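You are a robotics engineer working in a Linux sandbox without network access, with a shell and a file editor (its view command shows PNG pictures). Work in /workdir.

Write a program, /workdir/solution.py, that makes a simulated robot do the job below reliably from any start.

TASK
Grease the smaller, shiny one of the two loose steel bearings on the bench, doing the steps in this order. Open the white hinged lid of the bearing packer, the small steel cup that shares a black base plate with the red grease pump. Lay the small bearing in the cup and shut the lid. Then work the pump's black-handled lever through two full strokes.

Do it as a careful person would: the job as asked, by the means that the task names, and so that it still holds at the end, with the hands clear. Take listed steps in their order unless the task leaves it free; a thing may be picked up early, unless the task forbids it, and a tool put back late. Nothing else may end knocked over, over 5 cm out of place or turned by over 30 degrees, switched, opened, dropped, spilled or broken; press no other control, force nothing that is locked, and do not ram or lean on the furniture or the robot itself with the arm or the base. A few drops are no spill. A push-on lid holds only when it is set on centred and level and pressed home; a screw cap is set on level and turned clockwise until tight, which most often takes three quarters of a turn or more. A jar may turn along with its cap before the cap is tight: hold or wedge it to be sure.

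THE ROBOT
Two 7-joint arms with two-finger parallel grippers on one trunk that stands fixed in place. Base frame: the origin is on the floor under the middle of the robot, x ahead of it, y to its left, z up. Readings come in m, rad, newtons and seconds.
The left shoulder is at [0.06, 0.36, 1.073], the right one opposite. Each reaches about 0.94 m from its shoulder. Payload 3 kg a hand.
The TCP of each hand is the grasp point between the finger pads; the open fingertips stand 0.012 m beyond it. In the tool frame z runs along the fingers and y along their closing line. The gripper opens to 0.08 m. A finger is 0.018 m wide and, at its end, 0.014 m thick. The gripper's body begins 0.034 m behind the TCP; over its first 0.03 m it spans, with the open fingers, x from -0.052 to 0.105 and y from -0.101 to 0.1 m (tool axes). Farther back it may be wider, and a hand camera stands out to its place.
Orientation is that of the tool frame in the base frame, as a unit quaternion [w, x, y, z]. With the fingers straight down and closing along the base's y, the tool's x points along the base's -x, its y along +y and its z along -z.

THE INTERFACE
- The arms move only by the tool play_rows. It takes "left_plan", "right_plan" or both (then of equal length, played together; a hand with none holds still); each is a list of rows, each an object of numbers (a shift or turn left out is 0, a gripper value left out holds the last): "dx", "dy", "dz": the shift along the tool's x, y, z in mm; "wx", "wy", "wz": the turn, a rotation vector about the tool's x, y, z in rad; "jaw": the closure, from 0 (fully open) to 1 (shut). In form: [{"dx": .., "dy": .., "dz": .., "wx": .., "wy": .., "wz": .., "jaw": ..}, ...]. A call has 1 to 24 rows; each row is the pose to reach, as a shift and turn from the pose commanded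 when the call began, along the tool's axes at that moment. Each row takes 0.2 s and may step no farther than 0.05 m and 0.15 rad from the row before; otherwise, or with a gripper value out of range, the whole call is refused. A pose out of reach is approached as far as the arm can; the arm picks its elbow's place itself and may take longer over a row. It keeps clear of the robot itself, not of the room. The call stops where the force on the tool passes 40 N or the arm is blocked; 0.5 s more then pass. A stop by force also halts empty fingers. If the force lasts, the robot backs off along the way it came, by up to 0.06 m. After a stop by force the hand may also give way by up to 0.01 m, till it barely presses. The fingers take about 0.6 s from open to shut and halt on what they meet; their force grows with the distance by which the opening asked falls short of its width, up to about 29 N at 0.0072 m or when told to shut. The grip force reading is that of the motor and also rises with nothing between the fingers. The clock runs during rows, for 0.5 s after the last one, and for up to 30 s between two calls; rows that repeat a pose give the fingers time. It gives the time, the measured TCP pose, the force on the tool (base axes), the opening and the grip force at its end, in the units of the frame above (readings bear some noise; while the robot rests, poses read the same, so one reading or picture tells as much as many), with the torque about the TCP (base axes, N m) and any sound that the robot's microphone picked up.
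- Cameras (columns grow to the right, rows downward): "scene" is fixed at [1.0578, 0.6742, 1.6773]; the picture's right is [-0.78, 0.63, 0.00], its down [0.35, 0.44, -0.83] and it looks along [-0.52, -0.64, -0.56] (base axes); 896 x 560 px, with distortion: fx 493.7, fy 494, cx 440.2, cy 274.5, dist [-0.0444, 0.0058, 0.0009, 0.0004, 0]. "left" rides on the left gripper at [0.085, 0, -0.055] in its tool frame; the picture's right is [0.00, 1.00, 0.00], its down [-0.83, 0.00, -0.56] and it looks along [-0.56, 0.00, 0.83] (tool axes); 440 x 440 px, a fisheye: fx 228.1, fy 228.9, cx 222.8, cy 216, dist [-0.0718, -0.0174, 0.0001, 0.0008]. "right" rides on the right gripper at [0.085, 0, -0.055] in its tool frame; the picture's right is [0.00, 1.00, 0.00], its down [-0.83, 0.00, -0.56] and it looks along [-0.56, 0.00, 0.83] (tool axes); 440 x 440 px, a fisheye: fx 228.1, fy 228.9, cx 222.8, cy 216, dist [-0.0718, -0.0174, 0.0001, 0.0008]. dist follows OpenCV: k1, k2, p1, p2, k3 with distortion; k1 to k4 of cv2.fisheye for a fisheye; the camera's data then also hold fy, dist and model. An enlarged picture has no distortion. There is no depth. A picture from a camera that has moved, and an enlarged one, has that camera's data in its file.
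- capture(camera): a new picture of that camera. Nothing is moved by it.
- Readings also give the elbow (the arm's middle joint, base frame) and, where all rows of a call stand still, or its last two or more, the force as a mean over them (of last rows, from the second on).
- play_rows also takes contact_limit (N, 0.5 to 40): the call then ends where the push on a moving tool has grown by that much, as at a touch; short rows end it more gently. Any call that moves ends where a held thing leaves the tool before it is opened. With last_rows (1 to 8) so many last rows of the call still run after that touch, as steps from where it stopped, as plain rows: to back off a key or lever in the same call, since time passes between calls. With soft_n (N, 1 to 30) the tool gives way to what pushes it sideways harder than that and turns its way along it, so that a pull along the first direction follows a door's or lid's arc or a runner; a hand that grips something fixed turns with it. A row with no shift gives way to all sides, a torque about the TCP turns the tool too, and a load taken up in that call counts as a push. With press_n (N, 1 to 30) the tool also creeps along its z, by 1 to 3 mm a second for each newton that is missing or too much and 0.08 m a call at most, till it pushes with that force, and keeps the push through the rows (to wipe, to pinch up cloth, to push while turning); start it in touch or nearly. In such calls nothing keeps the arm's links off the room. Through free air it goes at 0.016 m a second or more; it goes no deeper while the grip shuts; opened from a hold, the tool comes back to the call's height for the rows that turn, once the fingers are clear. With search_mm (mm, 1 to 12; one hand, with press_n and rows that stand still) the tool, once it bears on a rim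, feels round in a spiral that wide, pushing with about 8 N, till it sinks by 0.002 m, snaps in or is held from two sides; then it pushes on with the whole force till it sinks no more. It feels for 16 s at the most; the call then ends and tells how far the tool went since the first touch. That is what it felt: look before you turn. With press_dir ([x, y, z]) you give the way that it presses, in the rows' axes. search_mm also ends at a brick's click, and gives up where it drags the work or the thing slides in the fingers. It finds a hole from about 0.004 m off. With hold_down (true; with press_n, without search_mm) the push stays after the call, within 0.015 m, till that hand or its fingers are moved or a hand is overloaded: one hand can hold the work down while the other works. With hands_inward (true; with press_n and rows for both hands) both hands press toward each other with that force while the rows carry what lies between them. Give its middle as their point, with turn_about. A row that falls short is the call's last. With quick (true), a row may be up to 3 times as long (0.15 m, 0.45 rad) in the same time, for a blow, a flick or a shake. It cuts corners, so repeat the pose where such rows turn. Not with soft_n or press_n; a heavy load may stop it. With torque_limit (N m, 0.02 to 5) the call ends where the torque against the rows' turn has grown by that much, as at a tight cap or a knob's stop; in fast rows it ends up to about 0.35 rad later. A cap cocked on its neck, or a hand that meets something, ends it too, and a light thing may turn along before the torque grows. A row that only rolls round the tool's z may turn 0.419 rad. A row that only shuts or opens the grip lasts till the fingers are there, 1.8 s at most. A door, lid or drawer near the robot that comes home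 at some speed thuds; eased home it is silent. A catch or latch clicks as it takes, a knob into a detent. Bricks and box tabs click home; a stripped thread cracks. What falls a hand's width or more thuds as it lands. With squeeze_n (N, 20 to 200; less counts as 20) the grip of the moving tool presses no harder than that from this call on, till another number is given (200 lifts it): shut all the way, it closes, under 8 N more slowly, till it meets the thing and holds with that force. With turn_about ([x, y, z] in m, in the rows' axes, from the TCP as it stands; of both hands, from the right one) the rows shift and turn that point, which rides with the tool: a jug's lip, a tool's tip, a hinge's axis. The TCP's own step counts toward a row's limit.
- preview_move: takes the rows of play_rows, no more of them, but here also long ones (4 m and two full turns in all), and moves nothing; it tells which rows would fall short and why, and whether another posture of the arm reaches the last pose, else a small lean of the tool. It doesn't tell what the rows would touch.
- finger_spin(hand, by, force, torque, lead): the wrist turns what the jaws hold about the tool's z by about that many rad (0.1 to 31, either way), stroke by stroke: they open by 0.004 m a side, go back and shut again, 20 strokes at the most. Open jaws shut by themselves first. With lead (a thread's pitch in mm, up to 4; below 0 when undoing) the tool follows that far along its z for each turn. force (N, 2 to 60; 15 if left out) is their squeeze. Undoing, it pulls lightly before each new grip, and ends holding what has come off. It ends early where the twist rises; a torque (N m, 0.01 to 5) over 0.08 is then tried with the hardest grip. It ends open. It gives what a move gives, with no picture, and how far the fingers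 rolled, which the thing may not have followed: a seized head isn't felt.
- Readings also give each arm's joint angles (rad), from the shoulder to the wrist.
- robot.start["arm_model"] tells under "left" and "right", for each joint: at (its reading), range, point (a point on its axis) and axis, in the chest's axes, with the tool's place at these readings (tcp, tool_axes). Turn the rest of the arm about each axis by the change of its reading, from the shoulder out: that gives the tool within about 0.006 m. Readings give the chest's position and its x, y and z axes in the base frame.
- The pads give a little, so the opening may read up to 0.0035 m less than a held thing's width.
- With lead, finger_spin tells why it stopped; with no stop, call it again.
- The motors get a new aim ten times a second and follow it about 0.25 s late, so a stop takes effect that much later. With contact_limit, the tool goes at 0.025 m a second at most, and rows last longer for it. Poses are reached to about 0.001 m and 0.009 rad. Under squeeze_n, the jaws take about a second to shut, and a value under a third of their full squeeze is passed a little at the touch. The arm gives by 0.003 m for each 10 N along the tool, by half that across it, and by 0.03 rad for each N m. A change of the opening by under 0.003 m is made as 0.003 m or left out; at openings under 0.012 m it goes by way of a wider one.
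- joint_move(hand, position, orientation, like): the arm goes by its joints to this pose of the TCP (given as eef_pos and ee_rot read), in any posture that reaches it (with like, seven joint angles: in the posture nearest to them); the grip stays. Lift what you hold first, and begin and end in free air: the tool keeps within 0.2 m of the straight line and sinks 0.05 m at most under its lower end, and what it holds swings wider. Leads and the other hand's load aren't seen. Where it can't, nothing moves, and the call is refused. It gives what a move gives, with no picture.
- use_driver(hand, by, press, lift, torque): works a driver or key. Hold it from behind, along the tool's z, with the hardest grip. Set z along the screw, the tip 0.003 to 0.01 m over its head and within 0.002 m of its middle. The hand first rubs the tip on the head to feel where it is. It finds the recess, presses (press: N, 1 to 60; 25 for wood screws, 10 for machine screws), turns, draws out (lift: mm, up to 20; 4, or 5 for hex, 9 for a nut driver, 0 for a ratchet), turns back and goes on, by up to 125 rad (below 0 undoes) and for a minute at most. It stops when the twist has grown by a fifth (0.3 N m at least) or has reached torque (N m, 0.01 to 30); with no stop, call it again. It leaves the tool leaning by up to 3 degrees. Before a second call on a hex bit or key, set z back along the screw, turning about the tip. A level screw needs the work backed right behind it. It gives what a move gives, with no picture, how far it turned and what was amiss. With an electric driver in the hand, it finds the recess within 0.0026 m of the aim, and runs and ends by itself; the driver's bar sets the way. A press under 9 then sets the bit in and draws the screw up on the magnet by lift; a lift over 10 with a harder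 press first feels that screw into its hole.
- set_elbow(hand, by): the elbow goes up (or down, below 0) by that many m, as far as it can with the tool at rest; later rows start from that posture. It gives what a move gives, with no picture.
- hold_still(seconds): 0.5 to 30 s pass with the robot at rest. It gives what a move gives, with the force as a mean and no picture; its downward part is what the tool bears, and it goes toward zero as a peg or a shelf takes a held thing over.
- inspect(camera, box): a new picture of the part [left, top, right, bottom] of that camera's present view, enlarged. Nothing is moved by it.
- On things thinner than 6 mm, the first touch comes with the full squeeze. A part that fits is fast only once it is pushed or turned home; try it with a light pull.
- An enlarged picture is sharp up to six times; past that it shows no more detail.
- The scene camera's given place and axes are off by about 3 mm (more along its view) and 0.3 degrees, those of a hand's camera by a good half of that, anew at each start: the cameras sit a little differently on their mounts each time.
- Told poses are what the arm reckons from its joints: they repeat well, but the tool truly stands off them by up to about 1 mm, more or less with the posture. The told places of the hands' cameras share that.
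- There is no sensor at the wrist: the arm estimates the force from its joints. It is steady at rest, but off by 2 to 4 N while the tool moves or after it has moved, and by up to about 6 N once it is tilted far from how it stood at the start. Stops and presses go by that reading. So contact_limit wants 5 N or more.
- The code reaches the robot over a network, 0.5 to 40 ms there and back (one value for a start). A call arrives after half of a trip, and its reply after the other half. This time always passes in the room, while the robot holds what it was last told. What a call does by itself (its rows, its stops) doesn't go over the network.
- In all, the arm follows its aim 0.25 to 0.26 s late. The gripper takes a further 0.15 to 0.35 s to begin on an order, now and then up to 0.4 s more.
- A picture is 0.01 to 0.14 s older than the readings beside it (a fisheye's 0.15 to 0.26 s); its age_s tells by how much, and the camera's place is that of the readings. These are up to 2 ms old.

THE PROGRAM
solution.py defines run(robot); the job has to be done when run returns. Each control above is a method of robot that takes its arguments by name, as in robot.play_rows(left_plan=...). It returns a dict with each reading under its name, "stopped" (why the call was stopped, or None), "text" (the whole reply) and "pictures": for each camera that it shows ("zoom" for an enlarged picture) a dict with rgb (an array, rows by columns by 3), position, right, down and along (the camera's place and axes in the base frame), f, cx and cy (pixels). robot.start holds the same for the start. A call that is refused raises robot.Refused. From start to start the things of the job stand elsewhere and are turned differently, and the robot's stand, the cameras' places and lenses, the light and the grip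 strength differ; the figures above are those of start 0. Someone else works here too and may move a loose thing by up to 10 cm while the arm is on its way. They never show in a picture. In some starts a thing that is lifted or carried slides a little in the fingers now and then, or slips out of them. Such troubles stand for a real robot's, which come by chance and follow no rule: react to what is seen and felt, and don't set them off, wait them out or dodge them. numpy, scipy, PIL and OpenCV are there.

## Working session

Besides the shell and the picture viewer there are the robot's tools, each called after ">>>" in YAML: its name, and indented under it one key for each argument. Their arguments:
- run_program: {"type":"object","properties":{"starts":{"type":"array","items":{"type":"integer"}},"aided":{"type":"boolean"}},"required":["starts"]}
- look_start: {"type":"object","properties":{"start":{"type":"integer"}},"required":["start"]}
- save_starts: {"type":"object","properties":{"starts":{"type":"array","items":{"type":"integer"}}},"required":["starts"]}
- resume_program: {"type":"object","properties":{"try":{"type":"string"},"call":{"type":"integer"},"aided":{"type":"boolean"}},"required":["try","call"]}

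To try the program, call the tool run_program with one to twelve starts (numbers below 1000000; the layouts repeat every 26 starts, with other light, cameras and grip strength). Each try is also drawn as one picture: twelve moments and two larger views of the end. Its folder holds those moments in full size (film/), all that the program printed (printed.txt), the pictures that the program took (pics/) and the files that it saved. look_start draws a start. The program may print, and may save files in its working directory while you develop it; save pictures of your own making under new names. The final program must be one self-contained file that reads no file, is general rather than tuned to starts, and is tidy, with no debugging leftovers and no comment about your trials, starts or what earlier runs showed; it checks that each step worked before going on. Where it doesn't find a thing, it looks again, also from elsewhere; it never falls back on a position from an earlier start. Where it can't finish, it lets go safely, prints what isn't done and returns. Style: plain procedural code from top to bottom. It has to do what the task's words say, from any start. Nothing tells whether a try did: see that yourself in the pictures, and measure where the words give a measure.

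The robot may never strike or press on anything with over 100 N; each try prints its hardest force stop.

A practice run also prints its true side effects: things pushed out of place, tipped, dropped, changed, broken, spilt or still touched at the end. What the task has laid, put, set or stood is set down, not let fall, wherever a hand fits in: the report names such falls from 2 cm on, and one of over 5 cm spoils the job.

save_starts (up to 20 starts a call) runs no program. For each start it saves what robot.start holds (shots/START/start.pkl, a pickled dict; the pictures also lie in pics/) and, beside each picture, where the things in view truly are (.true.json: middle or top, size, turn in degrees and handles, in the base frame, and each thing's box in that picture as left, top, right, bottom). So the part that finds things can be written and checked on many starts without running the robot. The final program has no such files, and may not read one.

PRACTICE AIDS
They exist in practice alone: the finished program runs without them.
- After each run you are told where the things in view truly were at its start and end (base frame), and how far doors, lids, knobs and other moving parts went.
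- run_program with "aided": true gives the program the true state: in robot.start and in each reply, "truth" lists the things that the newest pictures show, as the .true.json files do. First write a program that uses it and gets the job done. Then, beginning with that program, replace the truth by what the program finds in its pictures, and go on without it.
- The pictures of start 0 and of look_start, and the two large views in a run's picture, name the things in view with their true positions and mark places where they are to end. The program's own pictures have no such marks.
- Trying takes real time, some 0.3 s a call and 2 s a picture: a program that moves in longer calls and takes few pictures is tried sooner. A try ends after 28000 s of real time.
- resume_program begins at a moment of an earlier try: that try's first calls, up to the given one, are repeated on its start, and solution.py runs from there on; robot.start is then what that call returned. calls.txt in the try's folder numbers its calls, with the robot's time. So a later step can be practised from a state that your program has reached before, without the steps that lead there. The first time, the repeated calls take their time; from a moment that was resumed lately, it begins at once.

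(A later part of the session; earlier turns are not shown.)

```bash
cd /workdir; ls -la . src runs; cat src/a_head.py
```

```text
.:
total 92
drwxr-xr-x  8 agent agent 4096 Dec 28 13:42 .
drwxr-xr-x 22 root  root  4096 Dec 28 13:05 ..
-rw-r--r--  1 agent agent 2428 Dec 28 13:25 cam.py
-rw-r--r--  1 agent agent  990 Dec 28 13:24 ex1.py
-rw-r--r--  1 agent agent 1006 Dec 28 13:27 ex2.py
-rw-r--r--  1 agent agent 2809 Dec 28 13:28 ex3.py
-rw-r--r--  1 agent agent 1363 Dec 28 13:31 ex4.py
-rw-r--r--  1 agent agent  715 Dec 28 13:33 ex5.py
-rw-r--r--  1 agent agent 2950 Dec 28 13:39 kin.py
-rw-r--r--  1 agent agent 3060 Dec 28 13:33 lib.py
-rw-r--r--  1 agent agent  571 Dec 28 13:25 m1.py
-rw-r--r--  1 agent agent  729 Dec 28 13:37 m2.py
-rw-r--r--  1 agent agent 1872 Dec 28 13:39 m3.py
-rw-r--r--  1 agent agent  816 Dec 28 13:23 mont.py
drwxr-xr-x  2 agent agent 4096 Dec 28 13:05 pics
drwxr-xr-x  8 agent agent 4096 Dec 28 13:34 runs
drwxr-xr-x 28 agent agent 4096 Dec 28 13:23 shots
-rw-r--r--  1 agent agent 3775 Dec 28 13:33 solution.py
drwxr-xr-x  2 agent agent 4096 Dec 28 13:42 src
drwxr-xr-x  3 agent agent 4096 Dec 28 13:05 start0
-rw-r--r--  1 agent agent 1785 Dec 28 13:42 t_plan.py
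-rw-r--r--  1 agent agent  812 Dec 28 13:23 tab.py
drwxr-xr-x  2 agent agent 4096 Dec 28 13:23 view

runs:
total 32
drwxr-xr-x 8 agent agent 4096 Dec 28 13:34 .
drwxr-xr-x 8 agent agent 4096 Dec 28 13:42 ..
drwxr-xr-x 4 agent agent 4096 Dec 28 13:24 003_start0
drwxr-xr-x 4 agent agent 4096 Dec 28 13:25 004_start0
drwxr-xr-x 4 agent agent 4096 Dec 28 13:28 005_start0
drwxr-xr-x 4 agent agent 4096 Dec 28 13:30 006_start0
drwxr-xr-x 4 agent agent 4096 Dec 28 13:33 007_start0
drwxr-xr-x 4 agent agent 4096 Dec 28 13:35 008_start0

src:
total 28
drwxr-xr-x 2 agent agent 4096 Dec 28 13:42 .
drwxr-xr-x 8 agent agent 4096 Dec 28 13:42 ..
-rw-r--r-- 1 agent agent 5178 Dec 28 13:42 a_head.py
-rw-r--r-- 1 agent agent 9855 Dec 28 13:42 c_arm.py
"""Grease the small bearing: open the packer, lay the bearing in, shut the lid, pump twice.

The packer's frame has its origin on the bench under the middle of the cup. Its x axis runs from
the lid's tab to the hinge, its y axis away from the pump, its z axis up. Lengths are in metres.
"""
from itertools import product
from types import SimpleNamespace

import cv2
import numpy as np
from scipy import ndimage, optimize
from scipy.spatial.transform import Rotation

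X, Y, Z = np.eye(3)
HANDS = ("left", "right")

# The packer, in its own frame. A box is its middle and its half sizes.
PLATE = np.array([[0.005, -0.065, 0.005], [0.065, 0.125, 0.005]])
CUP = np.array([[0.0, 0.0, 0.055], [0.033, 0.033, 0.009]])
CUP_FLOOR, CUP_RIM = 0.050, 0.064
PEDESTAL_RADIUS, PEDESTAL_TOP = 0.046, 0.046
PUMP, PUMP_RADIUS, PUMP_TOP = np.array([0.0, -0.13, 0.0]), 0.033, 0.172

# The shut lid, from its hinge.
HINGE = np.array([0.042, 0.0, 0.072])
LID = np.array([[-0.042, 0.0, 0.002], [0.035, 0.035, 0.006]])
TAB = np.array([[-0.089, 0.0, 0.005], [0.013, 0.015, 0.003]])
TAB_PINCH = np.array([-0.095, 0.0, 0.005])
LID_OPEN = np.radians(105)

# The lever rests raised by LEVER_REST and is pushed down through LEVER_STROKE.
PIVOT = np.array([0.03, -0.13, 0.205])
LEVER_REST, LEVER_STROKE = np.radians(28), np.radians(30)
HANDLE_FROM, HANDLE_TO, HANDLE_RADIUS, HANDLE_GRIP = 0.14, 0.21, 0.011, 0.192

# The small bearing and its red seal.
BEARING_RADIUS, BEARING_HEIGHT = 0.024, 0.014
SEAL_INNER, SEAL_OUTER = 0.0122, 0.0183

# The hand, in the tool frame. Balls (x, y, z, radius) stand in for its shape.
FULL_OPENING, FINGER_TIP, FINGER_HALF_WIDTH = 0.08, 0.012, 0.009
CAMERA_PLACE, CAMERA_VIEW = np.array([0.085, 0.0, -0.055]), np.array([-0.56, 0.0, 0.83])
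FINGER_BALLS = np.array([(0, side * y, z, r) for side in (-1, 1) for y, z, r in
                         ((0.007, 0.003, 0.010), (0.011, -0.012, 0.011), (0.016, -0.026, 0.012))])
HAND_BALLS = np.array(
    [(x, y, -0.046, 0.012) for x in (-0.012, 0.012) for y in np.linspace(-0.09, 0.09, 11)]
    + [(0, y, -0.074, 0.03) for y in np.linspace(-0.076, 0.076, 7)]
    + [(-0.038, y, z, 0.016) for y in (-0.009, 0.009) for z in (-0.048, -0.07)]
    + [(0.094, 0, -0.068, 0.022), (0.062, 0, -0.09, 0.014)]
    + [(0, 0, z, 0.055) for z in (-0.135, -0.19, -0.235)]
    + [(0.045, 0.045, -0.135, 0.03), (-0.045, -0.045, -0.135, 0.03)])
WRIST_REACH = 0.719

# The cells, in the packer's frame, in which other things on the bench are mapped.
CELL, MAP_CORNER, MAP_SHAPE = 0.01, np.array([-0.35, -0.6, 0.005]), (75, 140, 30)


class Unfinished(Exception):
    """The job cannot be carried on."""


# ---------------------------------------------------------------- geometry

def turn(axis, angle):
    """Rotation matrices about one axis, for an angle or an array of angles."""
    k = np.cross(np.eye(3), axis / np.linalg.norm(axis))
    angle = np.asarray(angle, float)[..., None, None]
    return np.eye(3) + np.sin(angle) * k + (1 - np.cos(angle)) * (k @ k)


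def unit(vectors):
    return vectors / np.linalg.norm(vectors, axis=-1, keepdims=True)


def tool_axes(yaw, lean):
    """Fingers down, closing level, camera toward yaw; lean swings the fingertips that way too."""
    return turn(Z, yaw) @ turn(-Y, lean) @ np.diag([1.0, -1.0, -1.0])


def to_base(packer, points):
    """From the frame of a packer (x, y, z, heading) to the base frame."""
    return packer[:3] + points @ turn(Z, packer[3]).T


def to_packer(packer, points):
    return (points - packer[:3]) @ turn(Z, packer[3])


def on_lid(points, angle):
    """Where points of the shut lid are when it is open by that angle."""
    return HINGE + (turn(Y, angle) @ points[..., None])[..., 0]


def on_lever(radius, pushed):
    """The point that far out along the lever when it is pushed down by that angle."""
    return PIVOT - (turn(Y, LEVER_REST - pushed) @ X) * np.asarray(radius)[..., None]


def box_distance(points, box):
    beyond = np.abs(points - box[0]) - box[1]
    return np.linalg.norm(np.maximum(beyond, 0), axis=-1) + np.minimum(beyond.max(-1), 0)


def post_distance(points, foot, radius, top):
    out = np.linalg.norm((points - foot)[..., :2], axis=-1) - radius
    up = points[..., 2] - top
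    return np.hypot(np.maximum(out, 0), np.maximum(up, 0)) + np.minimum(np.maximum(out, up), 0)


def rod_distance(points, start, end, radius):
    share = np.clip((points - start) @ (end - start) / np.sum((end - start) ** 2), 0, 1)
    return np.linalg.norm(points - start - share[..., None] * (end - start), axis=-1) - radius


def packer_distance(points, lid):
    """Distance from points in the packer's frame to the packer and its pump."""
    from_hinge = (points - HINGE) @ turn(Y, lid)
    return np.min([box_distance(points, PLATE), box_distance(points, CUP),
                   box_distance(from_hinge, LID), box_distance(from_hinge, TAB),
                   post_distance(points, 0, PEDESTAL_RADIUS, PEDESTAL_TOP),
                   post_distance(points, PUMP, PUMP_RADIUS, PUMP_TOP),
                   post_distance(points, PIVOT, 0.015, PIVOT[2]),
                   rod_distance(points, PIVOT, on_lever(HANDLE_TO, 0), HANDLE_RADIUS)], axis=0)
```

```bash
cd /workdir; cat src/c_arm.py
```

```text
# ---------------------------------------------------------------- planning the arms

def read_arm(start, hand):
    """The arm's model in the base frame."""
    model, chest = start["arm_model"][hand], np.array(start["chest axes"])
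    return SimpleNamespace(
        home=np.array(model["at"]), limits=np.array(model["range"]).T,
        points=model["point"] @ chest + start["chest position"], axes=model["axis"] @ chest,
        tcp=model["tcp"] @ chest + start["chest position"], tool=(model["tool_axes"] @ chest).T)


def forward(arm, joints):
    """For each row of joint angles: the tool's place and axes, the joints' places and axes."""
    rotation, shift = np.tile(np.eye(3), (len(joints), 1, 1)), np.zeros(3)
    points, axes = [], []
    for j in range(7):
        points.append(rotation @ arm.points[j] + shift)
        axes.append(rotation @ arm.axes[j])
        rotation = rotation @ turn(arm.axes[j], joints[:, j] - arm.home[j])
        shift = points[j] - rotation @ arm.points[j]
    return rotation @ arm.tcp + shift, rotation @ arm.tool, np.stack(points, 1), np.stack(axes, 1)


def inverse(arm, places, tools, near=None):
    """Joint angles for each tool pose, on from the postures near if given, and the miss."""
    joints = np.tile(arm.home, (len(places), 1)) if near is None else near.copy()
    low, high = arm.limits
    for left in range(40 if near is None else 8, -1, -1):
        place, tool, points, axes = forward(arm, joints)
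        twist = Rotation.from_matrix(tools @ tool.swapaxes(1, 2)).as_rotvec()
        miss = np.hstack([places - place, 0.3 * twist])[..., None]
        if left == 0:
            return joints, np.linalg.norm(miss, axis=(1, 2))
        slopes = np.dstack([np.cross(axes, place[:, None] - points), 0.3 * axes])
        jacobian = slopes.swapaxes(1, 2)
        ease = 0.1 * (np.exp((low - joints) / 0.2) - np.exp((joints - high) / 0.2))
        ease[:, 2] -= 0.1 * joints[:, 2] * (near is None)
        ease = ease[..., None] * (3 < left < 28)
        damped = jacobian @ slopes + 2e-4 * np.eye(6)
        step = (ease + slopes @ np.linalg.solve(damped, miss - jacobian @ ease))[..., 0]
        joints += step * 0.3 / np.maximum(0.3, np.abs(step).max(1, keepdims=True))
        roll = (joints[:, 6] - (low[6] + high[6]) / 2 + np.pi) % (2 * np.pi) - np.pi
        joints = np.clip(joints, low, high)
        if left >= 28:
            joints[:, 6] = (low[6] + high[6]) / 2 + roll


def arm_balls(arm, joints, opening):
    """Middles and radii of the balls that stand in for the fingers, the hand and the forearm."""
    place, tool, points, axes = forward(arm, joints)
    fingers = FINGER_BALLS.copy()
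    fingers[:, 1] += np.sign(fingers[:, 1]) * opening / 2
    hand = np.vstack([fingers, HAND_BALLS])
    wrist, to_elbow, side = points[:, 4], points[:, 3] - points[:, 4], axes[:, 5]
    forearm = [wrist + share * to_elbow for share in (0, 0.25, 0.5, 0.75, 1)]
    forearm += [wrist + 0.075 * side, wrist + 0.06 * side + 0.2 * to_elbow]
    middles = np.hstack([place[:, None] + hand[:, :3] @ tool.swapaxes(1, 2), np.stack(forearm, 1)])
    return middles, np.concatenate([hand[:, 3], np.full(len(forearm), 0.06)])


def other_hand(hand):
    return HANDS[hand == "left"]


def clearance(job, hand, joints, opening, lid, fingers=True):
    """For each posture, the gap between the arm and the room, with the other arm at home."""
    middles, radii = arm_balls(job.arms[hand], joints, opening)
    points = to_packer(job.packer, middles)
    cells = np.moveaxis(points - MAP_CORNER, -1, 0) / CELL
    clutter = ndimage.map_coordinates(job.clutter, cells, order=1, cval=1.0)
    bench = points[..., 2].copy()
    bench[:, :len(FINGER_BALLS)] += 0.03
    gaps = np.min([packer_distance(points, lid), clutter, bench], axis=0) - radii
    other = job.arms[other_hand(hand)]
    resting, resting_radii = arm_balls(other, other.home[None], FULL_OPENING)
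    apart = np.linalg.norm(middles[:, ::2, None] - resting[0, ::2], axis=-1)
    apart = (apart - radii[::2, None] - resting_radii[::2]).min((1, 2))
    return np.minimum(gaps[:, 0 if fingers else len(FINGER_BALLS):].min(1), apart)


def rate_paths(job, hand, stops, opening, fingers=True, near=None):
    """Follow many candidate paths at once; each stop is (places, tools, the lid's angle).

    Gives the postures at the first and the last stop, and each path's margin: the least of its
    clearance, its spare reach and its spare joint travel, as a length.
    """
    arm, margins, postures = job.arms[hand], [], []
    for places, tools, lid in stops:
        places = np.broadcast_to(places, (len(tools), 3))
        near, miss = inverse(arm, places, tools, near)
        spare = np.minimum(near - arm.limits[0], arm.limits[1] - near).min(1)
        wrist = np.linalg.norm(forward(arm, near)[2][:, 4] - arm.points[0], axis=1)
        margin = np.min([clearance(job, hand, near, opening, lid, fingers), 0.1 * spare,
                         2 * (WRIST_REACH - wrist)], axis=0)
        margins.append(np.where(miss < 0.001, margin, -0.1 - miss))
        postures.append(near)
    return postures[0], postures[-1], np.min(margins, axis=0)


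def choose_path(job, stops, opening, cost=0.0, fingers=True):
    """The hand, the index, the first posture and the margin of the best candidate path."""
    options = []
    for hand in HANDS:
        first, _, margin = rate_paths(job, hand, stops, opening, fingers)
        travel = np.abs(first - joints_now(job, hand)).max(1)
        score = np.minimum(margin, 0.025) - 0.001 * travel - cost
        best = np.argmax(score)
        options.append((score[best], hand, best, first[best], margin[best]))
    return max(options, key=lambda option: option[0])[1:]


# ---------------------------------------------------------------- moving

def joints_now(job, hand):
    return np.array(job.now[hand + "_joint angles"])


def pose_now(job, hand):
    rotation = Rotation.from_quat(np.roll(job.now[hand + "_ee_rot"], -1))
    return np.array(job.now[hand + "_eef_pos"]), rotation.as_matrix()


def force_now(job, hand):
    return np.array(job.now[hand + "_ft_force"])


def opening_now(job, hand):
    return job.now[hand + "_grip_width"]


def play(job, hand, poses, opening=None, **options):
    """Take the tool through the poses. False if a call was stopped on the way."""
    for first in range(0, len(poses), 24):
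        aim_place, aim_tool = job.aim[hand]
        rows = []
        for place, tool in poses[first:first + 24]:
            shift = 1000 * (place - aim_place) @ aim_tool
            twist = Rotation.from_matrix(aim_tool.T @ tool).as_rotvec()
            rows.append(dict(zip(("dx", "dy", "dz", "wx", "wy", "wz"), map(float, [*shift, *twist]))))
            if opening is not None:
                rows[-1]["jaw"] = 1 - opening / FULL_OPENING
        job.now = job.robot.play_rows(**{hand + "_plan": rows}, **options)
        job.aim[hand] = pose_now(job, hand) if job.now["stopped"] else (place, tool)
        if job.now["stopped"]:
            return False
    return True


def line(start, end, step):
    """Poses along the straight way between two poses, at most step apart."""
    twist = Rotation.from_matrix(start[1].T @ end[1]).as_rotvec()
    length = max(np.linalg.norm(end[0] - start[0]), 0.3 * np.linalg.norm(twist))
    return [(start[0] + share * (end[0] - start[0]),
             start[1] @ Rotation.from_rotvec(share * twist).as_matrix())
            for share in np.linspace(0, 1, int(length / step) + 2)[1:]]


def move(job, hand, place, tool=None, step=0.02, **options):
    """Go straight to a pose. False if stopped on the way."""
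    aim = job.aim[hand]
    return play(job, hand, line(aim, (place, aim[1] if tool is None else tool), step), **options)


def move_exactly(job, hand, place, tool, **options):
    """Go straight to a pose in free air, and make up for what the tool fell short."""
    if not move(job, hand, place, tool, **options):
        return False
    if np.linalg.norm(pose_now(job, hand)[0] - place) > 0.002:
        job.aim[hand] = pose_now(job, hand)
        move(job, hand, place, tool, **options)
    return np.linalg.norm(pose_now(job, hand)[0] - place) < 0.004


def set_opening(job, hand, opening, **options):
    play(job, hand, [job.aim[hand]], opening, **options)


def back_off(job, hand, distance):
    place, tool = job.aim[hand]
    move(job, hand, place - distance * tool[:, 2])


def travel(job, hand, goal):
    """Take the empty hand to a posture, swung up from the shoulder as far as the way needs."""
    go_home(job, other_hand(hand))
    arm, start = job.arms[hand], joints_now(job, hand)
    routes, gaps = [], []
    for out, down in sorted(product((0, 0.15, 0.3, 0.5), repeat=2), key=sum):
        route = [start, start - out * np.eye(7)[1], goal - down * np.eye(7)[1], goal]
        way = np.vstack([np.linspace(a, b, n) for a, b, n in zip(route, route[1:], (5, 25, 5))])
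        gap = clearance(job, hand, way, opening_now(job, hand), job.lid)
        routes.append([joints for a, joints in zip(route, route[1:]) if np.any(a != joints)])
        gaps.append(min(gap.min(), 0.8 * gap[0], 0.8 * gap[-1], 0.03))
    for joints in routes[np.argmax(gaps)]:
        place, tool = (value[0] for value in forward(arm, joints[None])[:2])
        orientation = np.roll(Rotation.from_matrix(tool).as_quat(), 1)
        job.now = job.robot.joint_move(hand=hand, position=place.tolist(),
                                       orientation=orientation.tolist(), like=joints.tolist())
        job.aim[hand] = pose_now(job, hand) if job.now["stopped"] else (place, tool)
        if job.now["stopped"]:
            raise Unfinished(f"the {hand} arm met something on its way")


def go_home(job, hand):
    if np.abs(joints_now(job, hand) - job.arms[hand].home).max() > 0.3:
        travel(job, hand, job.arms[hand].home)
```

```bash
cd /workdir; cat cam.py kin.py t_plan.py lib.py; cat mont.py
```

```text
import numpy as np, cv2, json
def load(path):
    c=json.load(open(path[:-4]+'.json'))
    c={k:(np.array(v,float) if isinstance(v,list) else v) for k,v in c.items()}
    c['rgb']=cv2.imread(path)[:,:,::-1].copy()
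    return c
def project(pic,P):
    P=np.asarray(P,float); d=P-pic['position']
    x,y,z=d@pic['right'],d@pic['down'],d@pic['along']
    k=pic.get('dist')
    if pic.get('model')=='fisheye':
        r=np.hypot(x,y)+1e-12; t=np.arctan2(r,z); t2=t*t
        s=t*(1+t2*(k[0]+t2*(k[1]+t2*(k[2]+t2*k[3]))))/r
        a,b=x*s,y*s
    else:
        a,b=x/z,y/z
        if k is not None:
            r2=a*a+b*b; g=1+r2*(k[0]+r2*(k[1]+r2*k[4]))
            a,b=a*g+2*k[2]*a*b+k[3]*(r2+2*a*a), b*g+k[2]*(r2+2*b*b)+2*k[3]*a*b
    return np.stack([pic['cx']+pic['f']*a,pic['cy']+pic.get('fy',pic['f'])*b],-1)
def ray(pic,uv):
    uv=np.asarray(uv,float).reshape(-1,1,2)
    K=np.array([[pic['f'],0,pic['cx']],[0,pic.get('fy',pic['f']),pic['cy']],[0,0,1]])
    if pic.get('model')=='fisheye': n=cv2.fisheye.undistortPoints(uv,K,pic['dist'])
    else: n=cv2.undistortPoints(uv,K,pic.get('dist'))
    n=n.reshape(-1,2)
    d=n[:,:1]*pic['right']+n[:,1:]*pic['down']+pic['along']
    return d/np.linalg.norm(d,axis=1,keepdims=True)
def hit(pic,uv,axis,val):
    d=ray(pic,uv); t=(val-pic['position'][axis])/d[:,axis]
    return pic['position']+d*t[:,None]
def tri(obs):
    A=np.zeros((3,3));b=np.zeros(3)
    for pic,uv in obs:
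        d=ray(pic,uv)[0]; M=np.eye(3)-np.outer(d,d); A+=M; b+=M@pic['position']
    return np.linalg.solve(A,b)
def plane_view(pic,o,e1,e2,r1,r2,res):
    a=np.arange(r1[0],r1[1],res); b=np.arange(r2[0],r2[1],res)
    P=np.array(o)+a[None,:,None]*np.array(e1)+b[:,None,None]*np.array(e2)
    uv=project(pic,P).astype(np.float32)
    return cv2.remap(pic['rgb'],uv[...,0],uv[...,1],cv2.INTER_CUBIC)
def grid(im,r1,r2,res,step=0.01):
    im=im.copy()
    for k in range(int(np.ceil(r1[0]/step)),int(r1[1]/step)+1):
        x=int(round((k*step-r1[0])/res)); o=im.copy(); cv2.line(o,(x,0),(x,im.shape[0]),(0,255,0),1); im=cv2.addWeighted(o,.35,im,.65,0); cv2.putText(im,f'{k*step*1000:.0f}',(x+1,10),0,0.35,(255,255,0),1)
    for k in range(int(np.ceil(r2[0]/step)),int(r2[1]/step)+1):
        y=int(round((k*step-r2[0])/res)); o=im.copy(); cv2.line(o,(0,y),(im.shape[1],y),(0,255,0),1); im=cv2.addWeighted(o,.35,im,.65,0); cv2.putText(im,f'{k*step*1000:.0f}',(1,y-1),0,0.35,(255,255,0),1)
    return im
import numpy as np, pickle, json
from scipy.spatial.transform import Rotation as Rot
def turn(axis, angle):
    return Rot.from_rotvec(np.multiply.outer(angle, axis).reshape(-1,3)).as_matrix().reshape(np.shape(angle)+(3,3))
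def tool(yaw, lean):
    return turn([0,0,1.],yaw)@turn([0,-1.,0],lean)@np.diag([1.,-1,-1])
def read_arm(start,hand):
    m=start['arm_model'][hand]; C=np.array(start['chest axes']); o=np.array(start['chest position'])
    return dict(at=np.array(m['at']),lim=np.array(m['range']),point=np.array(m['point'])@C+o,axis=np.array(m['axis'])@C,tcp=np.array(m['tcp'])@C+o,axes=(np.array(m['tool_axes'])@C).T)
def fk(arm,q):
    n=len(q); R=np.tile(np.eye(3),(n,1,1)); t=np.zeros((n,3)); P=[];A=[]
    for j in range(7):
        p=R@arm['point'][j]+t; P.append(p); A.append(R@arm['axis'][j])
        R=R@turn(arm['axis'][j]/np.linalg.norm(arm['axis'][j]),q[:,j]-arm['at'][j]); t=p-R@arm['point'][j]
    return R@arm['tcp']+t,R@arm['axes'],np.stack(P,1),np.stack(A,1)
def ik(arm,q,p,R,steps=40,pull=0.1):
    q=np.array(np.broadcast_to(q,(len(p),7))); lo,hi=arm['lim'].T
    for k in range(steps+1):
        tp,tR,P,A=fk(arm,q)
        e=np.concatenate([p-tp,0.3*Rot.from_matrix(R@tR.transpose(0,2,1)).as_rotvec()],1)
        if k==steps: break
        J=np.concatenate([np.cross(A,tp[:,None]-P),0.3*A],2).transpose(0,2,1)
        push=(np.exp((lo-q)/0.2)-np.exp((q-hi)/0.2))*pull*(k<steps-5)
        H=J@J.transpose(0,2,1)+2e-4*np.eye(6)
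        dq=push+(J.transpose(0,2,1)@np.linalg.solve(H,(e-(J@push[...,None])[...,0])[...,None]))[...,0]
        dq*=np.minimum(1,0.3/(np.abs(dq).max(1,keepdims=True)+1e-9))
        q=np.clip(q+dq,lo+0.05,hi-0.05)
    return q,np.linalg.norm(e,axis=1)
def layout(i):
    T={}
    for c in ['scene','left','right']:
        for t in json.load(open(f'shots/{i}/pics/000_{c}.true.json'))['things']: T.setdefault(t['name'],t)
    return pickle.load(open(f'shots/{i}/start.pkl','rb')),T
if __name__=='__main__':
    np.set_printoptions(precision=3,suppress=True,linewidth=200)
    s,T=layout(0); a=read_arm(s,'left')
    p,R,P,A=fk(a,np.array([[0.054,0.7,0.3,1.37,-1.033,0.4,-2.107],[0.18,0.038,0.059,2.135,-1.033,0.215,-1.967],[0.201,0.354,0.209,1.396,-0.073,1.4,0.412]])); print(p,R[0],P[2])
    for i,h in [(12,'left'),(10,'left'),(0,'left'),(1,'left'),(23,'right')]:
        s,T=layout(i); a=read_arm(s,h); hd=np.radians(T['packer cup']['yaw']+90); piv=np.array(T['bearing packer lid']['pivot'])
        print(i,h)
        for lean in [20,30,40,50,60,70]:
            q=a['at'].copy(); q[6]-=np.pi; out=[]
            for ang in [0,50,90,98,104]:
                b=np.radians(ang); r=0.095
                p=piv+turn([0,0,1.],hd)@np.array([-r*np.cos(b)+0.005*np.sin(b),0,r*np.sin(b)+0.005*np.cos(b)])
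                q,e=ik(a,q,p[None],tool(hd,np.radians(lean))[None]); out.append(e[0]*1000)
                if ang==0: q0=q[0].copy()
            print('  lean',lean,np.array(out).round(1),q0,q[0])
import time,sys
exec(open('src/a_head.py').read()); exec(open('src/c_arm.py').read())
from kin import layout
def mkjob(i):
    s,T=layout(i)
    job=SimpleNamespace(now=s,arms={h:read_arm(s,h) for h in HANDS},lid=0.0,clutter=np.ones(MAP_SHAPE))
    job.packer=np.array([*T['packer cup']['top'][:2],0.9,np.radians(T['packer cup']['yaw']+90)])
    # hot plate for offline tests
    G=MAP_CORNER+CELL*np.moveaxis(np.indices(MAP_SHAPE),0,-1)
    job.clutter=box_distance(G,np.array([[0.01,0.41,0.04],[0.085,0.11,0.04]]))
    return job,T
if __name__=='__main__':
  np.set_printoptions(precision=3,suppress=True,linewidth=220)
  LE=np.radians(np.arange(-30,46,7.5)); YA=np.radians(np.arange(-180,180,15))
  for i in range(26):
    job,T=mkjob(i); t=time.time()
    b=np.array(T['wheel bearing']['centre'])
    lean,yaw=np.meshgrid(LE,YA,indexing='ij'); tools=tool_axes(yaw.ravel()+job.packer[3],lean.ravel())
    low=FINGER_TIP*np.cos(lean.ravel())+FINGER_HALF_WIDTH*np.abs(np.sin(lean.ravel()))
    off=-0.006*tools[:,:,2]*[1,1,0]+Z*(low+0.003)[:,None]
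    pick=b*[1,1,0]+[0,0,0.9]+off; place=to_base(job.packer,Z*CUP_RIM)+off
    out=[]
    for h in HANDS:
        f,l,m=rate_paths(job,h,[(pick+0.09*Z,tools,LID_OPEN),(pick+0.04*Z,tools,LID_OPEN),(pick,tools,LID_OPEN)],0.075)
        f2,l2,m2=rate_paths(job,h,[(place+0.035*Z,tools,LID_OPEN),(place,tools,LID_OPEN)],0.055,False)
        m=m.reshape(lean.shape); m2=m2.reshape(lean.shape)
        both=np.minimum(m.max(1),m2.max(1)); k=both.argmax()
        out.append(f"{h}: {both[k]*1000:.0f} lean {np.degrees(LE[k]):.0f} pick {np.degrees(YA[m[k].argmax()]):.0f} ({m[k].max()*1000:.0f}) place {np.degrees(YA[m2[k].argmax()]):.0f} ({m2[k].max()*1000:.0f})")
    print(i,job.packer,to_packer(job.packer,b)[:2],out,f'{time.time()-t:.1f}')
import numpy as np, cv2, time
from scipy.spatial.transform import Rotation as Rot

def pose_of(r, hand):
    w,x,y,z = r[hand+'_ee_rot']
    return np.array(r[hand+'_eef_pos'],float), Rot.from_quat([x,y,z,w]).as_matrix()

def tool_rot(yaw, pitch):
    """fingers down, leaning forward (along heading yaw) by pitch"""
    return Rot.from_euler('z',yaw).as_matrix() @ Rot.from_euler('y',-pitch).as_matrix() @ np.diag([-1.,1,-1])

def quat(R):
    x,y,z,w = Rot.from_matrix(R).as_quat(); return [w,x,y,z]

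def rows_for(p0,R0,poses,jaw=None):
    rows=[]
    for p,R in poses:
        d=R0.T@(p-p0)*1000; w=Rot.from_matrix(R0.T@R).as_rotvec()
        row=dict(dx=float(d[0]),dy=float(d[1]),dz=float(d[2]),wx=float(w[0]),wy=float(w[1]),wz=float(w[2]))
        if jaw is not None: row['jaw']=float(jaw)
        rows.append(row)
    return rows

def line(p0,R0,p1,R1,step=0.04,turn=0.12):
    w=Rot.from_matrix(R0.T@R1).as_rotvec()
    n=max(1,int(np.ceil(max(np.linalg.norm(p1-p0)/step,np.linalg.norm(w)/turn))))
    return [(p0+(p1-p0)*k/n,R0@Rot.from_rotvec(w*k/n).as_matrix()) for k in range(1,n+1)]

class Arm:
    def __init__(s,robot,hand):
        s.robot=robot; s.hand=hand; s.r=robot.start; s.p,s.R=pose_of(s.r,hand)
    def play(s,poses,jaw=None,**kw):
        for i in range(0,len(poses),24):
            ch=poses[i:i+24]
            s.r=s.robot.play_rows(**{s.hand+'_plan':rows_for(s.p,s.R,ch,jaw)},**kw)
            pm,Rm=pose_of(s.r,s.hand)
            e=pm-ch[-1][0]; er=Rot.from_matrix(ch[-1][1].T@Rm).as_rotvec()
            print(f"t={s.r['t']:.1f} {s.hand} p={pm.round(4)} err={(e*1000).round(1)} er={er.round(3)} F={s.r[s.hand+'_ft_force']} T={s.r[s.hand+'_wrist_torque']} w={s.r[s.hand+'_grip_width']} gf={s.r[s.hand+'_grip_force']} stop={s.r['stopped']}", [l for l in s.r['text'].split('\n') if not l.startswith(('left_','right_','chest','t:','left joints','right joints','stopped in'))])
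            if s.r['stopped'] or np.linalg.norm(e)>0.01:
                s.p,s.R=pm,Rm; return s.r
            s.p,s.R=ch[-1]
        return s.r
    def go(s,p,R=None,jaw=None,step=0.04,turn=0.12,**kw):
        return s.play(line(s.p,s.R,np.array(p,float),s.R if R is None else R,step,turn),jaw,**kw)
    def grip(s,jaw,**kw):
        return s.play([(s.p,s.R)],jaw,**kw)

def truth(r):
    return {t['name']:t for t in r['truth']} if isinstance(r['truth'],list) else r['truth']

FLIP=np.diag([-1.,-1,1])
def zoom_at(robot,P,half=60):
    pic=robot.start['pictures'].get('scene') or robot.capture(camera='scene')['pictures']['scene']
    d=np.array(P)-pic['position']; u=pic['cx']+pic['f']*(d@pic['right'])/(d@pic['along']); v=pic['cy']+pic['f']*(d@pic['down'])/(d@pic['along'])
    l=int(np.clip(u-half*1.6,0,896-3.2*half)); t=int(np.clip(v-half,0,560-2*half))
    return robot.inspect(camera='scene',box=[l,t,l+int(3.2*half),t+2*half])
def state(robot):
    T=truth(robot.capture(camera='scene'))
    print('   STATE',{k:(v.get('now'),v.get('centre')) for k,v in T.items() if k in('bearing packer lid','grease pump lever','wheel bearing')})
    return T
import sys, cv2, numpy as np
def mont(ims, cols, labels=None):
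    h=max(i.shape[0] for i in ims); w=max(i.shape[1] for i in ims)
    rows=(len(ims)+cols-1)//cols
    M=np.zeros((rows*h,cols*w,3),np.uint8)
    for k,i in enumerate(ims):
        r,c=divmod(k,cols)
        if i.ndim==2: i=cv2.cvtColor(i,cv2.COLOR_GRAY2BGR)
        M[r*h:r*h+i.shape[0],c*w:c*w+i.shape[1]]=i
        if labels: cv2.putText(M,str(labels[k]),(c*w+4,r*h+18),0,0.6,(0,255,255),2)
    return M
if __name__=='__main__':
    out,cols,scale=sys.argv[1],int(sys.argv[2]),float(sys.argv[3])
    fs=sys.argv[4:]
    ims=[cv2.resize(cv2.imread(f),None,fx=scale,fy=scale,interpolation=cv2.INTER_AREA if scale<1 else cv2.INTER_CUBIC) for f in fs]
    cv2.imwrite(out,mont(ims,cols,[f.replace('shots/','').replace('/pics','')[-22:-4] for f in fs]))
```

```bash
cd /workdir; python3 mont.py view/a.png 3 0.72 shots/{0,1,2,3,4,5,6,7,8,9,10,23}/pics/000_scene.png; python3 mont.py view/b.png 4 1 shots/{0,5,12,21,23,17}/pics/000_{left,right}.png; ls shots/0/pics; cat shots/0/pics/000_left.true.json; ls runs/*/pics | head -80
```

```text
000_left.json
000_left.png
000_left.true.json
000_right.json
000_right.png
000_right.true.json
000_scene.json
000_scene.png
000_scene.true.json
{"time_s": 0.0, "things": [{"name": "bearing packer lid", "centre": [0.797, 0.12, 0.974], "handles": [[0.752, 0.12, 0.977]], "moves": "turns", "axis": [0.0, 1.0, 0.0], "pivot": [0.842, 0.12, 0.972], "now": -0.0, "shut_open": [0.0, 105.0], "box": [177, 236, 203, 260]}, {"name": "wheel bearing", "centre": [0.836, 0.232, 0.907], "size": [0.048, 0.048, 0.014], "yaw": 126.0, "tilt": 0, "foot_top_z": [0.9, 0.914], "box": [220, 238, 236, 252]}, {"name": "packer cup", "top": [0.8, 0.12, 0.95], "size": [0.06, 0.06], "yaw": -90.0}, {"name": "grease pump lever", "centre": [0.703, -0.01, 1.172], "handles": [[0.675, -0.01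, 1.187]], "moves": "turns", "axis": [0.0, -1.0, 0.0], "pivot": [0.83, -0.01, 1.105], "now": -0.0, "shut_open": [0.0, 30.0], "box": [99, 262, 120, 279]}]}runs/003_start0/pics:
000_left.json
000_left.png
000_right.json
000_right.png
000_scene.json
000_scene.png

runs/004_start0/pics:
000_left.json
000_left.png
000_right.json
000_right.png
000_scene.json
000_scene.png
001_zoom.json
001_zoom.png
004_left.json
004_left.png
005_zoom.json
005_zoom.png
008_left.json
008_left.png
009_zoom.json
009_zoom.png
011_left.json
011_left.png
012_zoom.json
012_zoom.png

runs/005_start0/pics:
000_left.json
000_left.png
000_right.json
000_right.png
000_scene.json
000_scene.png
004_left.json
004_left.png
006_zoom.json
006_zoom.png
008_left.json
008_left.png
011_zoom.json
011_zoom.png
015_scene.json
015_scene.png
019_scene.json
019_scene.png
022_scene.json
022_scene.png
023_left.json
023_left.png
024_zoom.json
024_zoom.png

runs/006_start0/pics:
000_left.json
000_left.png
000_right.json
000_right.png
000_scene.json
000_scene.png
010_scene.json
010_scene.png
012_scene.json
012_scene.png
013_left.json
013_left.png
014_zoom.json
014_zoom.png
016_left.json
016_left.png
018_left.json
018_left.png
020_left.json
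020_left.png
023_left.json
023_left.png
024_zoom.json
```

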